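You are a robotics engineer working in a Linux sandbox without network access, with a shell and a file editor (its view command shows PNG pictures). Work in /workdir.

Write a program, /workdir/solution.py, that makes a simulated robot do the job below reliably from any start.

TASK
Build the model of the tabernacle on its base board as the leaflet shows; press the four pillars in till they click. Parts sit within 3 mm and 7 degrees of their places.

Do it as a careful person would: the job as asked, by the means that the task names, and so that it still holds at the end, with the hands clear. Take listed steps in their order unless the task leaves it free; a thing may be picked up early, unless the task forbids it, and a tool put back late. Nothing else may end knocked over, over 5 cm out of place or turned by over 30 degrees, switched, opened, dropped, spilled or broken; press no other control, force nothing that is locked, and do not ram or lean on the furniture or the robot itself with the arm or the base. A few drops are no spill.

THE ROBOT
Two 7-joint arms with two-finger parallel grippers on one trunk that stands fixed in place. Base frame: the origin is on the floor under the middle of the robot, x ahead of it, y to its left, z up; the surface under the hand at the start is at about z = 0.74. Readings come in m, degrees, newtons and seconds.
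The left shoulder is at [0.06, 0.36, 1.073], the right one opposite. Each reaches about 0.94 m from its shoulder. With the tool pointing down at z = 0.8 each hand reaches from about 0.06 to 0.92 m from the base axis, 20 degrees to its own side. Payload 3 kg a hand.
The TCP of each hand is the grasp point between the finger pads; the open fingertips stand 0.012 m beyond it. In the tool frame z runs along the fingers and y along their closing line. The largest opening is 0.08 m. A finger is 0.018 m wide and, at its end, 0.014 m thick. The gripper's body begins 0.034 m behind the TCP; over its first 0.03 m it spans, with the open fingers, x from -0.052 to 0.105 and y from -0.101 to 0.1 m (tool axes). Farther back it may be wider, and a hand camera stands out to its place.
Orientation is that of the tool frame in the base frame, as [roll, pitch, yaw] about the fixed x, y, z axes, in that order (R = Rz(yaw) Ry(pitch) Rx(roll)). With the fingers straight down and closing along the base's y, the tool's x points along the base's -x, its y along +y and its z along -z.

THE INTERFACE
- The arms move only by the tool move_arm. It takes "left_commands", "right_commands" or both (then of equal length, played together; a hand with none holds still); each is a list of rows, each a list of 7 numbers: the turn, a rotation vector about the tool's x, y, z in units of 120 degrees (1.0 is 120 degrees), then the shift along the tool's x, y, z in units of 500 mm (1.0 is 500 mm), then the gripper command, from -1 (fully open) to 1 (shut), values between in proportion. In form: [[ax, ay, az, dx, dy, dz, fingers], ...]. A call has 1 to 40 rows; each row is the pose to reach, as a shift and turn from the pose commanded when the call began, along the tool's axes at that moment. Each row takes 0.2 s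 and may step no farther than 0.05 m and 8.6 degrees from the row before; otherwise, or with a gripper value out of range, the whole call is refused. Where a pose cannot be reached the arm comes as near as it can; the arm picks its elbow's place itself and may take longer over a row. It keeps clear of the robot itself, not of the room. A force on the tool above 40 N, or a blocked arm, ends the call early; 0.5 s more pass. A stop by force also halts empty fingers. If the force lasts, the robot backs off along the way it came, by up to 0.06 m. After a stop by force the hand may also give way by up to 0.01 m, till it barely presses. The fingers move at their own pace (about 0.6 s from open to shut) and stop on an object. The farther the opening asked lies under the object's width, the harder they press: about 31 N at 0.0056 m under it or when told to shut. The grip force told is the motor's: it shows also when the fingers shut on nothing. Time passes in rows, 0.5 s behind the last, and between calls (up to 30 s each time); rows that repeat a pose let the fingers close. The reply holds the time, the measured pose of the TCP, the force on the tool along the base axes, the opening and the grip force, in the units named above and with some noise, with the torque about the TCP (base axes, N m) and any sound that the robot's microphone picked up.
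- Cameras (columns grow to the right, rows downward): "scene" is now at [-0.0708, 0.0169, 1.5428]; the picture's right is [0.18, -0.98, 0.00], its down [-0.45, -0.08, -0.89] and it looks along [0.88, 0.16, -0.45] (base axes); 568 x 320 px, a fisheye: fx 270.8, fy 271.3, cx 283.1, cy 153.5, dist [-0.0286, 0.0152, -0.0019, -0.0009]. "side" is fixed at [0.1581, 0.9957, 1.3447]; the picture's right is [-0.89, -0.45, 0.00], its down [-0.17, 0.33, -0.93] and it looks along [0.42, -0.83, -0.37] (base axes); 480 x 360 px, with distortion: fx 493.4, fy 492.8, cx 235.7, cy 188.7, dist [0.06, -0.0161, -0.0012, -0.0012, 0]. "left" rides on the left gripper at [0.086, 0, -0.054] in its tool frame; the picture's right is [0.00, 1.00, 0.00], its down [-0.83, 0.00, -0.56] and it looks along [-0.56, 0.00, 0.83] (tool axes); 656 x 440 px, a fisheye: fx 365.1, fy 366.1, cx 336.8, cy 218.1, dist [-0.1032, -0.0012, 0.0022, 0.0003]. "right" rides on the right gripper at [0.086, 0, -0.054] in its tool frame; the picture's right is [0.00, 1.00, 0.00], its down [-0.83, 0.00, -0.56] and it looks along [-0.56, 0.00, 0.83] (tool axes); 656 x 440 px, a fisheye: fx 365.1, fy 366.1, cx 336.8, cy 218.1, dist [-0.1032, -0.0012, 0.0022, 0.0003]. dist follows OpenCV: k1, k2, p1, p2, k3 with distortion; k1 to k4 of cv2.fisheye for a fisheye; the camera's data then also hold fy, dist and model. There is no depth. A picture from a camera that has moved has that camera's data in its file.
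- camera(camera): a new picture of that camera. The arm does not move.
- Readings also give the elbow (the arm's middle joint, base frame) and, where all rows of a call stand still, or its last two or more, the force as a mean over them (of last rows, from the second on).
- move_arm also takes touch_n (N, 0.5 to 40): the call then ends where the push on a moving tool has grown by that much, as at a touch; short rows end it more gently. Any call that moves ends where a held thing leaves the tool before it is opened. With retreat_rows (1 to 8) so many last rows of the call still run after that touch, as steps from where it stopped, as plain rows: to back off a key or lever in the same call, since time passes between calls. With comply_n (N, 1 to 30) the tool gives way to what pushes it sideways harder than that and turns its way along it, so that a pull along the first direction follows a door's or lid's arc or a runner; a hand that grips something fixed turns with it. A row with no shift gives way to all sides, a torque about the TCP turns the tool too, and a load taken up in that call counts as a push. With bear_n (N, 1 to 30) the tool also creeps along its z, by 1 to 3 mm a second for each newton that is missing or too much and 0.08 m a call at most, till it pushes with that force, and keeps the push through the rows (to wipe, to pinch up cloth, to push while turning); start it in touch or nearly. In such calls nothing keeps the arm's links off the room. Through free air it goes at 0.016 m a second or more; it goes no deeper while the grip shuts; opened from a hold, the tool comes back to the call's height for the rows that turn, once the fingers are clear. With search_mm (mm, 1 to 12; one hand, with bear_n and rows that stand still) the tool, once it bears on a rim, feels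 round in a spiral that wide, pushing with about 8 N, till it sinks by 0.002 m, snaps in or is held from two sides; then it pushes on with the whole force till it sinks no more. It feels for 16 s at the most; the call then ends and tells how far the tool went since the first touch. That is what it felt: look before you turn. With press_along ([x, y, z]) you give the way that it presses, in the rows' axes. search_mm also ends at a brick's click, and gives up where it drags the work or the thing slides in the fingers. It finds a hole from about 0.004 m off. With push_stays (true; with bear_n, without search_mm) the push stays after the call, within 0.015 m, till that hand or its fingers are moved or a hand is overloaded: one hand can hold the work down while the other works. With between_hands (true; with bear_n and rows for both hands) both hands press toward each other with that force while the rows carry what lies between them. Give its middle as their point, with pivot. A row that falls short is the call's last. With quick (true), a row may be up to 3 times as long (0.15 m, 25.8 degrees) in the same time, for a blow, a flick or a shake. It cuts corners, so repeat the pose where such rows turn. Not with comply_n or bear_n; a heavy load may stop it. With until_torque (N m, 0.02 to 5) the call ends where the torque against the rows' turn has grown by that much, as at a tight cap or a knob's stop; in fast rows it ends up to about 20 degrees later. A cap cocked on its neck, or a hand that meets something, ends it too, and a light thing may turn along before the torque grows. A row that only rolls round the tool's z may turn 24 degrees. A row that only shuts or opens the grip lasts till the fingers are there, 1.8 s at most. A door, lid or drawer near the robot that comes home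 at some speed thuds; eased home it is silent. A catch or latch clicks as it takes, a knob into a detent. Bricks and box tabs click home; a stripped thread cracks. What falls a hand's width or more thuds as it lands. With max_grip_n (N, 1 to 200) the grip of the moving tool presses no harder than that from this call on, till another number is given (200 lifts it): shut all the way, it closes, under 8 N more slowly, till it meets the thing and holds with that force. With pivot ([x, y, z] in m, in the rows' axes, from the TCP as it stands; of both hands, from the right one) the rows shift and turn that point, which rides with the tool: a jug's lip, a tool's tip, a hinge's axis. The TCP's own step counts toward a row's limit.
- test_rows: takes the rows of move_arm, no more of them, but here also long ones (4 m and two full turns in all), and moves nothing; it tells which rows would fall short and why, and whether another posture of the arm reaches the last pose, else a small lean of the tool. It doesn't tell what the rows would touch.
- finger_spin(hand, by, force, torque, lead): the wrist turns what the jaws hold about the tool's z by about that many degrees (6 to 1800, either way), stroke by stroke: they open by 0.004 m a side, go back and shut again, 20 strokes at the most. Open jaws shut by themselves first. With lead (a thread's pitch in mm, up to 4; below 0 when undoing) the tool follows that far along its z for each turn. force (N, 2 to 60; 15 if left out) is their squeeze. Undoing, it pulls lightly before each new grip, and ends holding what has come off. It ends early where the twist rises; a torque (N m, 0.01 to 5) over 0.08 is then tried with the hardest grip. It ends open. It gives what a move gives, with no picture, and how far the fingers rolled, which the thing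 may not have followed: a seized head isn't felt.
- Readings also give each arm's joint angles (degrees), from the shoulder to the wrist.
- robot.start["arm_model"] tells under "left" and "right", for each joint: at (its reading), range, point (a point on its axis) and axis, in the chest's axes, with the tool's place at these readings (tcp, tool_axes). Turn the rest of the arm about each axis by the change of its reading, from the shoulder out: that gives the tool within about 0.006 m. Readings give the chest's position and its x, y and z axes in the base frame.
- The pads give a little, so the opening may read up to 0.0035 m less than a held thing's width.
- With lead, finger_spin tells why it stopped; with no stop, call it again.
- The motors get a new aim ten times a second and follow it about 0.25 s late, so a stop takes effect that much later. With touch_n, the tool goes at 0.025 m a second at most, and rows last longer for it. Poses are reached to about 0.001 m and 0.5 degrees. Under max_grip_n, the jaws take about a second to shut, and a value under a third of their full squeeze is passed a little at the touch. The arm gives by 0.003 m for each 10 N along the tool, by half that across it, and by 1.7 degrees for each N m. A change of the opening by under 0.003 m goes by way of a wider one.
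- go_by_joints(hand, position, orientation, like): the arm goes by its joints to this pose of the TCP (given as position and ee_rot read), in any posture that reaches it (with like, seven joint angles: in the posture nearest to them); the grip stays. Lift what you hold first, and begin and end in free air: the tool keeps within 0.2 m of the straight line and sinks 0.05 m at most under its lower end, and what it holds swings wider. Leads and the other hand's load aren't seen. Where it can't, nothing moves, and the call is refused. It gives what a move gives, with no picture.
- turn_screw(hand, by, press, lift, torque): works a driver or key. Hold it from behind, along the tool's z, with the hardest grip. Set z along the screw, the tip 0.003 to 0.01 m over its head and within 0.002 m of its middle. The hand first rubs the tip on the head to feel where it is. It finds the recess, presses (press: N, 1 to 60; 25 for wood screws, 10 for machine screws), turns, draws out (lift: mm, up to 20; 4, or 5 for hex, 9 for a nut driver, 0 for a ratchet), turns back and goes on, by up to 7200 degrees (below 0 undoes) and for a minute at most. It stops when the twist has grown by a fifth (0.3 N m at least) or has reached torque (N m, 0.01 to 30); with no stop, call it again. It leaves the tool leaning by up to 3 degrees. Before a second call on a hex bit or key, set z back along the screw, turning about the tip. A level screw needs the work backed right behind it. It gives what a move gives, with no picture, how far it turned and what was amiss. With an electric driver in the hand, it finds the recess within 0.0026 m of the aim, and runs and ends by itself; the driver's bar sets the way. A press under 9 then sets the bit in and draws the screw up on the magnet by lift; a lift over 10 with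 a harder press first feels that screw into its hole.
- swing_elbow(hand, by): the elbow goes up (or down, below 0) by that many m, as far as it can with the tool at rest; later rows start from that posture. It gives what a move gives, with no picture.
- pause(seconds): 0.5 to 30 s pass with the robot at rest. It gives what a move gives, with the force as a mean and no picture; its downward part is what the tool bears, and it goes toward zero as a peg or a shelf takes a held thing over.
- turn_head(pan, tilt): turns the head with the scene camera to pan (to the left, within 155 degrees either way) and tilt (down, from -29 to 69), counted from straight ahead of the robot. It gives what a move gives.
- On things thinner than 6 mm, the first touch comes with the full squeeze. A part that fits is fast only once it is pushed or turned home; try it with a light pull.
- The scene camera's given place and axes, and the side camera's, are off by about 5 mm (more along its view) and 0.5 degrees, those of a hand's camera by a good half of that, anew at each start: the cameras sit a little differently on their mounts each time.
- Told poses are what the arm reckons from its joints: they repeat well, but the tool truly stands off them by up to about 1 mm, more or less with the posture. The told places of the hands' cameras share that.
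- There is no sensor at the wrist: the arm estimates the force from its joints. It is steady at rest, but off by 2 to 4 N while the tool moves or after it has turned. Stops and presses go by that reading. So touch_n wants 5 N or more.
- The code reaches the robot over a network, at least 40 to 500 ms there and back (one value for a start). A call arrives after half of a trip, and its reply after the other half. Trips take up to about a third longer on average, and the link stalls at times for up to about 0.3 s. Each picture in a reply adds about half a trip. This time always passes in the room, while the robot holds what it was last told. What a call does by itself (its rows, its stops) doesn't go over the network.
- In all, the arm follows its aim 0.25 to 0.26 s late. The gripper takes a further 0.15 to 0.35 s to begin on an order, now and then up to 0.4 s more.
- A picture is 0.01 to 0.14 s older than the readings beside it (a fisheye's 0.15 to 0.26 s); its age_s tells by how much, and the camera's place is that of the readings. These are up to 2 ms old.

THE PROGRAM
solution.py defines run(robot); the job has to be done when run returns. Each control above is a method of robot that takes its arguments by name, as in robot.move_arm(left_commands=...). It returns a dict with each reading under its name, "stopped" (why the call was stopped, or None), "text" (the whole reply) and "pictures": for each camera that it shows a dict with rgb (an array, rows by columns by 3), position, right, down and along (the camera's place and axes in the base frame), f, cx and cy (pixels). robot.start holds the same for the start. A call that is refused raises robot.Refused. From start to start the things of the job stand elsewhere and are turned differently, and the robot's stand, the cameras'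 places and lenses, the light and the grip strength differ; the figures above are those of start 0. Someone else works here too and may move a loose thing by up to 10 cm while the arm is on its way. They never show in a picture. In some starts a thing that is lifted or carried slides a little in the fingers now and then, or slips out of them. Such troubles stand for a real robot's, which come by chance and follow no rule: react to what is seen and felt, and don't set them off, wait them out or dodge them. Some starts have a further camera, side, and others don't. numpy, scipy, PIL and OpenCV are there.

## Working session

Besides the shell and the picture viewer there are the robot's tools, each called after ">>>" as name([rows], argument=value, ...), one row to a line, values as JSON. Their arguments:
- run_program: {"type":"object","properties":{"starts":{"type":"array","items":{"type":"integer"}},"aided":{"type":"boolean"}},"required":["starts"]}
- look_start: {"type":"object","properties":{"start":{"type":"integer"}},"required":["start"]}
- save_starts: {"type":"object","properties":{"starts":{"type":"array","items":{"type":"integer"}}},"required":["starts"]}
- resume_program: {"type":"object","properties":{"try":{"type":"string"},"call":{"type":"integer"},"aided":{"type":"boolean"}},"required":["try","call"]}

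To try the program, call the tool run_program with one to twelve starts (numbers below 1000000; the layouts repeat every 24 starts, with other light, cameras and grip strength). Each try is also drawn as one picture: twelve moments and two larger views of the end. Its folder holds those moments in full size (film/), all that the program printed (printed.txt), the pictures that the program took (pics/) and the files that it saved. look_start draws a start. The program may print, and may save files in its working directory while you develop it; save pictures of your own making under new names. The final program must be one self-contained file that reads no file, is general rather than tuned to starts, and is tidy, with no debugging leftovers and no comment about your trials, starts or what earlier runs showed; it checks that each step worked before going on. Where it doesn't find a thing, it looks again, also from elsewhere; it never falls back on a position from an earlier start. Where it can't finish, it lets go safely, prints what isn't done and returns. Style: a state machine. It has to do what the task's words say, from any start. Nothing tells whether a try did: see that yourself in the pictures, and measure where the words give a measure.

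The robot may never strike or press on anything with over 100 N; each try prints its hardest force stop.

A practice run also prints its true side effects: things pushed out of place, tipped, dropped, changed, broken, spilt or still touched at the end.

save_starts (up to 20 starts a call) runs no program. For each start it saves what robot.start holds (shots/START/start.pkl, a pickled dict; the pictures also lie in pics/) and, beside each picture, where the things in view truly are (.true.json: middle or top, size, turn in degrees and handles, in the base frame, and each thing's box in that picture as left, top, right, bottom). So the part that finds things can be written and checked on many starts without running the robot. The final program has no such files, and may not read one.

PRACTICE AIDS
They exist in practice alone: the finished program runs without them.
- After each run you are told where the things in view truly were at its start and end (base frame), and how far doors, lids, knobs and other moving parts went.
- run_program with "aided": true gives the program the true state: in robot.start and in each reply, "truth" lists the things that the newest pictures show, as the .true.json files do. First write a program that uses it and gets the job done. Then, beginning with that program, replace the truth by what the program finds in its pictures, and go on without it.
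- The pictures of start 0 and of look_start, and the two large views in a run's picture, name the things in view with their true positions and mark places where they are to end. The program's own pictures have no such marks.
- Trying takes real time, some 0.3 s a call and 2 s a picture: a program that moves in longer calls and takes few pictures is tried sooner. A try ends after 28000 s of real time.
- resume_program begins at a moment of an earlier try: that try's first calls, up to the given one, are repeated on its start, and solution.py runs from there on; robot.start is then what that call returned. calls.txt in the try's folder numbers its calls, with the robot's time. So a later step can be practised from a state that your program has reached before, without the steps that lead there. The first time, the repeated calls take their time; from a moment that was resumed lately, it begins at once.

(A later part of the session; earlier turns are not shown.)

View /workdir/v/a.png

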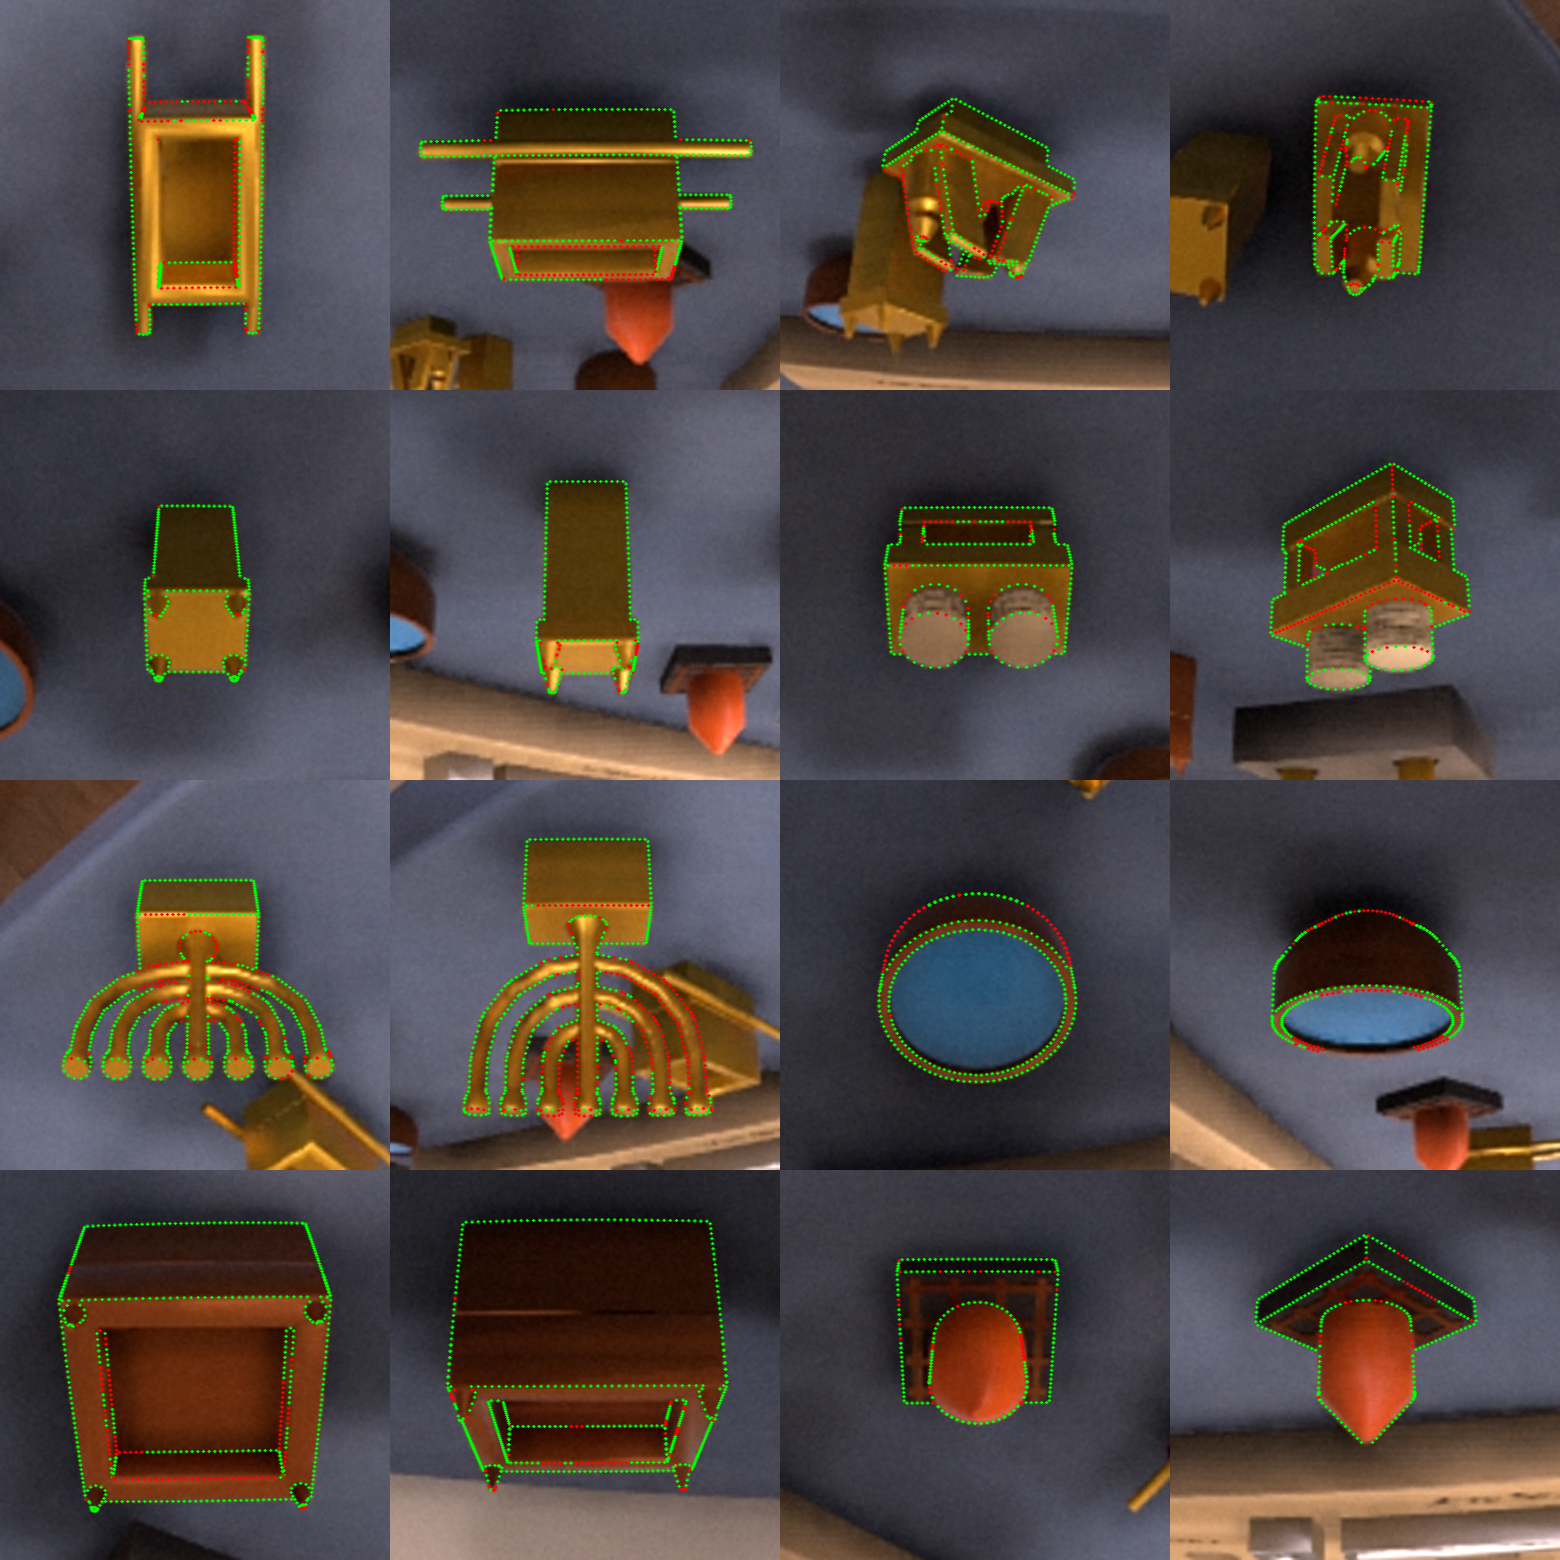

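View /workdir/v/b.png

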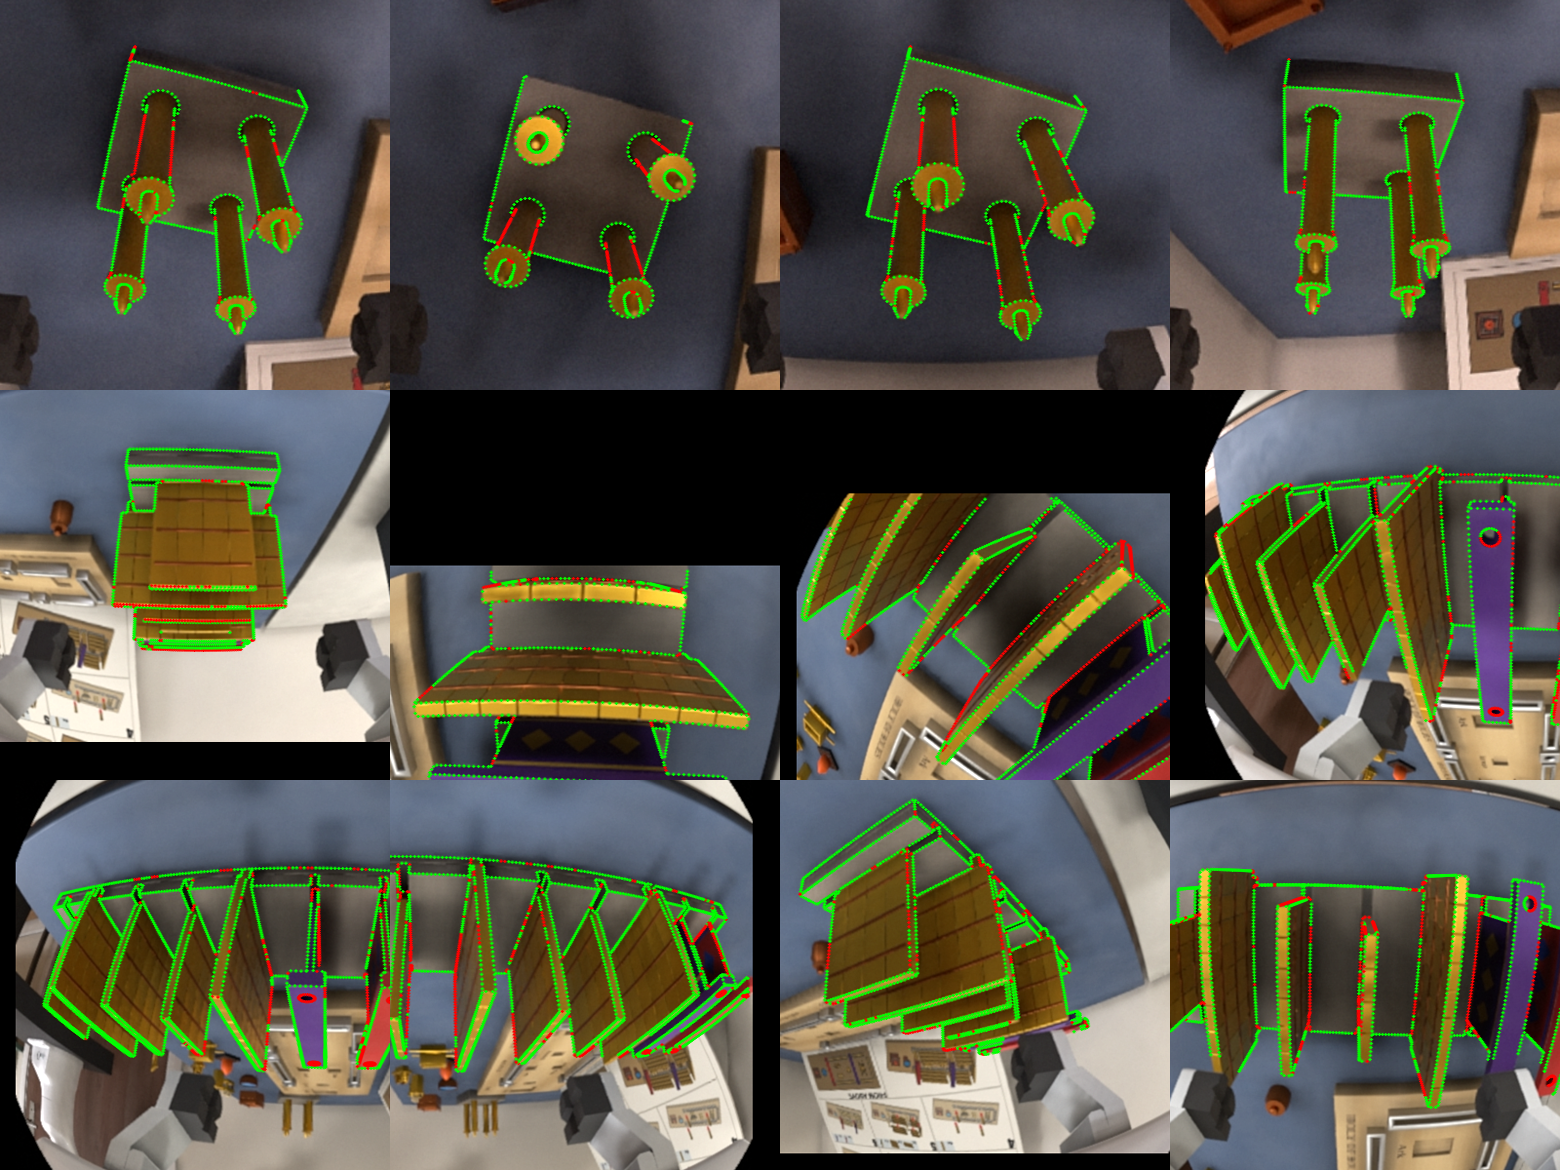

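```bash
cd /workdir && ls -la . src dev runs && cat src/a_geometry.py
```

```text
.:
total 60
drwxr-xr-x  9 agent agent 4096 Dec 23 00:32 .
drwxr-xr-x 22 root  root  4096 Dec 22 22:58 ..
drwxr-xr-x  2 agent agent 4096 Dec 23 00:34 dev
-rw-r--r--  1 agent agent  493 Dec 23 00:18 mont.py
drwxr-xr-x  2 agent agent 4096 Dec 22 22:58 pics
drwxr-xr-x  7 agent agent 4096 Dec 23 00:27 runs
drwxr-xr-x 26 agent agent 4096 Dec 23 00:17 shots
-rw-r--r--  1 agent agent 6559 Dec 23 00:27 solution.py
drwxr-xr-x  2 agent agent 4096 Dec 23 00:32 src
drwxr-xr-x  3 agent agent 4096 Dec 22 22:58 start0
-rw-r--r--  1 agent agent  505 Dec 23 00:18 tab.py
-rw-r--r--  1 agent agent  325 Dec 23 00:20 up.py
drwxr-xr-x  2 agent agent 4096 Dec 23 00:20 v

dev:
total 72
drwxr-xr-x 2 agent agent 4096 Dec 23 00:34 .
drwxr-xr-x 9 agent agent 4096 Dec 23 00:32 ..
-rw-r--r-- 1 agent agent 4914 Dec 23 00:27 base.py
-rw-r--r-- 1 agent agent  621 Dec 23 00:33 cal15.pkl
-rw-r--r-- 1 agent agent  725 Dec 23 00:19 e1.py
-rw-r--r-- 1 agent agent  897 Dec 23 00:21 e2.py
-rw-r--r-- 1 agent agent 1645 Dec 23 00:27 e3.py
-rw-r--r-- 1 agent agent 1983 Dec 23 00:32 fitboard.py
-rw-r--r-- 1 agent agent 2915 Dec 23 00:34 fitpart.py
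-rw-r--r-- 1 agent agent 1326 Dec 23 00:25 kin.py
-rw-r--r-- 1 agent agent 1656 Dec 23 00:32 lib.py
-rw-r--r-- 1 agent agent 1010 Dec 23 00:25 maps.py
-rw-r--r-- 1 agent agent 7689 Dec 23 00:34 models0.py
-rw-r--r-- 1 agent agent 1412 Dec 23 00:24 sheet.py
-rw-r--r-- 1 agent agent  599 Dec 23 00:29 sheet2.py
-rw-r--r-- 1 agent agent  638 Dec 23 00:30 t1.py

runs:
total 28
drwxr-xr-x 7 agent agent 4096 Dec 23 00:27 .
drwxr-xr-x 9 agent agent 4096 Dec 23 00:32 ..
drwxr-xr-x 3 agent agent 4096 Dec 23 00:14 002_start1
drwxr-xr-x 4 agent agent 4096 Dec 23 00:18 004_start0
drwxr-xr-x 4 agent agent 4096 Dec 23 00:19 005_start0
drwxr-xr-x 4 agent agent 4096 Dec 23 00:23 006_start15
drwxr-xr-x 4 agent agent 4096 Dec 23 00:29 007_start15

src:
total 28
drwxr-xr-x 2 agent agent 4096 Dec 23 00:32 .
drwxr-xr-x 9 agent agent 4096 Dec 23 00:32 ..
-rw-r--r-- 1 agent agent 8576 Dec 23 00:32 a_geometry.py
-rw-r--r-- 1 agent agent 7910 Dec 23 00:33 c_edges.py
"""Builds the tabernacle model on its base board with two arms and their hand cameras.

Lengths are in m and angles in degrees, but the kit is described in mm. A pose is a 4 x 4 matrix.
"""
import itertools

import cv2
import numpy as np
from scipy.optimize import linear_sum_assignment
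from scipy.spatial.transform import Rotation

MM = 0.001
UP = np.array([0.0, 0.0, 1.0])


# ---------------------------------------------------------------- poses

def shift(x=0.0, y=0.0, z=0.0):
    pose = np.eye(4)
    pose[:3, 3] = x, y, z
    return pose


def turn(axis, degrees):
    c, s = np.cos(np.radians(degrees)), np.sin(np.radians(degrees))
    i, j = {'x': (1, 2), 'y': (2, 0), 'z': (0, 1)}[axis]
    pose = np.eye(4)
    pose[i, i], pose[i, j], pose[j, i], pose[j, j] = c, -s, s, c
    return pose


def upright(x, y, z, yaw):
    return shift(x, y, z) @ turn('z', yaw)


def nudge(six):
    """The pose made by a shift and a rotation vector in degrees."""
    pose = shift(*six[:3])
    pose[:3, :3] = cv2.Rodrigues(np.radians(np.asarray(six[3:], float)))[0]
    return pose


def six_of(pose):
    return np.r_[pose[:3, 3], Rotation.from_matrix(pose[:3, :3]).as_rotvec(degrees=True)]


def inverse(pose):
    back = np.eye(4)
    back[:3, :3] = pose[:3, :3].T
    back[:3, 3] = -pose[:3, :3].T @ pose[:3, 3]
    return back


def apply(pose, points):
    return np.asarray(points, float) @ pose[:3, :3].T + pose[:3, 3]


def unit(vectors):
    return vectors / (np.linalg.norm(vectors, axis=-1, keepdims=True) + 1e-12)


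def yaw_of(pose):
    return np.degrees(np.arctan2(pose[1, 0] - pose[0, 1], pose[0, 0] + pose[1, 1]))


def lean_of(pose):
    return np.degrees(np.arccos(np.clip(pose[2, 2], -1, 1)))


def apart(a, b):
    """Distance and angle between two poses."""
    six = six_of(inverse(a) @ b)
    return np.linalg.norm(six[:3]), np.linalg.norm(six[3:])


# ---------------------------------------------------------------- solids

COLOURS = {
    'unknown': (120, 120, 120), 'table': (85, 100, 130), 'wood': (185, 155, 110), 'recess': (140, 115, 80),
    'silver': (165, 162, 162), 'hole': (45, 38, 32), 'gold': (170, 130, 25), 'bronze': (135, 70, 35),
    'flame': (225, 90, 40), 'water': (70, 135, 185), 'bread': (205, 190, 165), 'grey': (115, 110, 105),
    'coal': (55, 45, 42), 'red': (180, 45, 45), 'purple': (95, 55, 150), 'pad': (50, 50, 50),
    'finger': (180, 180, 185), 'paper': (195, 195, 190), 'hidden': (120, 120, 120)}
PAINT = {name: index for index, name in enumerate(COLOURS)}


class Solid:
    """A convex body between two rings of corners, given in mm; its side edges may be those of a round surface."""

    def __init__(self, lower, upper, paint, rounded=False):
        lower, upper = np.asarray(lower, float) * MM, np.asarray(upper, float) * MM
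        self.lower, self.upper, self.paint, self.rounded = lower, upper, PAINT[paint], rounded
        self.corners = np.r_[lower, upper]
        self.centre = self.corners.mean(0)
        self.radius = np.linalg.norm(self.corners - self.centre, axis=1).max()
        sides = np.cross(np.roll(upper, -1, 0) - lower, upper - np.roll(lower, -1, 0))
        caps = [np.cross(ring - ring.mean(0), np.roll(ring, -1, 0) - ring.mean(0)).sum(0) for ring in (lower, upper)]
        normals, anchors = unit(np.r_[sides, caps]), np.r_[lower, lower[:1], upper[:1]]
        self.normals = normals * np.sign(np.sum(normals * (anchors - self.centre), 1))[:, None]
        self.offsets = np.sum(self.normals * anchors, 1)

    def edges(self):
        """Each edge as its two ends, the normals of its two faces and whether it is only a facet's border."""
        count = len(self.lower)
        for i in range(count):
            j = (i + 1) % count
            yield self.lower[i], self.lower[j], self.normals[i], self.normals[count], False
            yield self.upper[i], self.upper[j], self.normals[i], self.normals[count + 1], False
            yield self.lower[j], self.upper[j], self.normals[i], self.normals[j], self.rounded


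def rectangle(x, y, long, wide, z):
    return [(x + a * long / 2, y + b * wide / 2, z) for a, b in ((-1, -1), (1, -1), (1, 1), (-1, 1))]


def circle(x, y, radius, z, count):
    return [(x + radius * np.cos(a), y + radius * np.sin(a), z) for a in np.arange(count) * 2 * np.pi / count]


def block(x, y, long, wide, z0, z1, paint):
    return [Solid(rectangle(x, y, long, wide, z0), rectangle(x, y, long, wide, z1), paint)]


def lathe(x, y, profile, paint, count=24):
    """A round body from its profile, a list of (radius, height)."""
    rings = [circle(x, y, radius, z, count) for radius, z in profile]
    return [Solid(a, b, paint, True) for a, b in zip(rings, rings[1:]) if a[0][2] != b[0][2]]


def rod(a, b, radius, paint):
    a, b = np.array(a, float), np.array(b, float)
    across = np.linalg.svd((b - a)[None])[2][1:]
    ring = np.array(circle(0, 0, radius, 0, 10))[:, :2] @ across
    return [Solid(a + ring, b + ring, paint, True)]


def patch(x, y, long, wide, z, paint):
    """The mouth of a pocket, drawn on the face that it is cut into."""
    return block(x, y, long, wide, z - 0.02, z + 0.02, paint)


def spot(x, y, radius, z, paint):
    return lathe(x, y, [(radius, z - 0.02), (radius, z + 0.02)], paint)


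class Shape:
    """A rigid body made of solids, with sample points along their edges."""

    def __init__(self, solids, spacing=1.5 * MM):
        self.solids = solids
        self.centres = np.array([solid.centre for solid in solids])
        self.radii = np.array([solid.radius for solid in solids])
        self.corners = np.concatenate([solid.corners for solid in solids])
        self.low, self.high = self.corners.min(0), self.corners.max(0)
        self.centre = (self.low + self.high) / 2
        self.radius = np.linalg.norm(self.corners - self.centre, axis=1).max()
        rows = []
        for index, solid in enumerate(solids):
            for number, (a, b, left, right, facet) in enumerate(solid.edges()):
                length = np.linalg.norm(b - a)
                if length < 0.3 * MM or (solid.radius > 0 and number % 3 == 0 and self.is_flat(solid)):
                    continue
                count = max(1, round(length / spacing))
                for part in (np.arange(count) + 0.5) / count:
                    rows.append(np.r_[a + part * (b - a), (b - a) / length, left, right, facet,
                                      min(1.0, length / spacing), index, number, part])
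        rows = np.array(rows)
        self.points, self.tangents, self.left, self.right = (rows[:, k:k + 3] for k in (0, 3, 6, 9))
        self.facet, self.share = rows[:, 12] > 0, rows[:, 13]
        self.origin = rows[:, 14:]

    @staticmethod
    def is_flat(solid):
        return np.linalg.norm(solid.upper[0] - solid.lower[0]) < 0.1 * MM


class Body:
    """A shape at a pose."""

    def __init__(self, name, shape, pose):
        self.name, self.shape, self.pose = name, shape, pose

    @property
    def centre(self):
        return apply(self.pose, self.shape.centre)

    def at(self, pose):
        return Body(self.name, self.shape, pose)


def cast(eye, rays, bodies):
    """What each ray from the eye meets first: its distance, paint, face normal and the body's index (or -1)."""
    depth, paint = np.full(len(rays), np.inf), np.zeros(len(rays), int)
    normal, owner = np.zeros((len(rays), 3)), np.full(len(rays), -1)
    for number, body in enumerate(bodies):
        shape, start = body.shape, apply(inverse(body.pose), eye)
        own = rays @ body.pose[:3, :3]
        sight = shape.centre - start
        near = np.flatnonzero(sight @ sight - np.maximum(own @ sight, 0) ** 2 < shape.radius ** 2)
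        if not len(near):
            continue
        sights = shape.centres - start
        close = np.sum(sights ** 2, 1) - np.maximum(own[near] @ sights.T, 0) ** 2 < shape.radii ** 2
        for index in np.flatnonzero(close.any(0)):
            solid, some = shape.solids[index], near[close[:, index]]
            slope = own[some] @ solid.normals.T
            reach = (solid.offsets - solid.normals @ start) / np.where(slope == 0, 1e-12, slope)
            entries = np.where(slope < 0, reach, -np.inf)
            enter, leave = entries.max(1), np.where(slope >= 0, reach, np.inf).min(1)
            hit = (enter < leave) & (enter > 0) & (enter < depth[some])
            some = some[hit]
            depth[some], paint[some], owner[some] = enter[hit], solid.paint, number
            normal[some] = solid.normals[entries[hit].argmax(1)] @ body.pose[:3, :3].T
    return depth, paint, normal, owner
```

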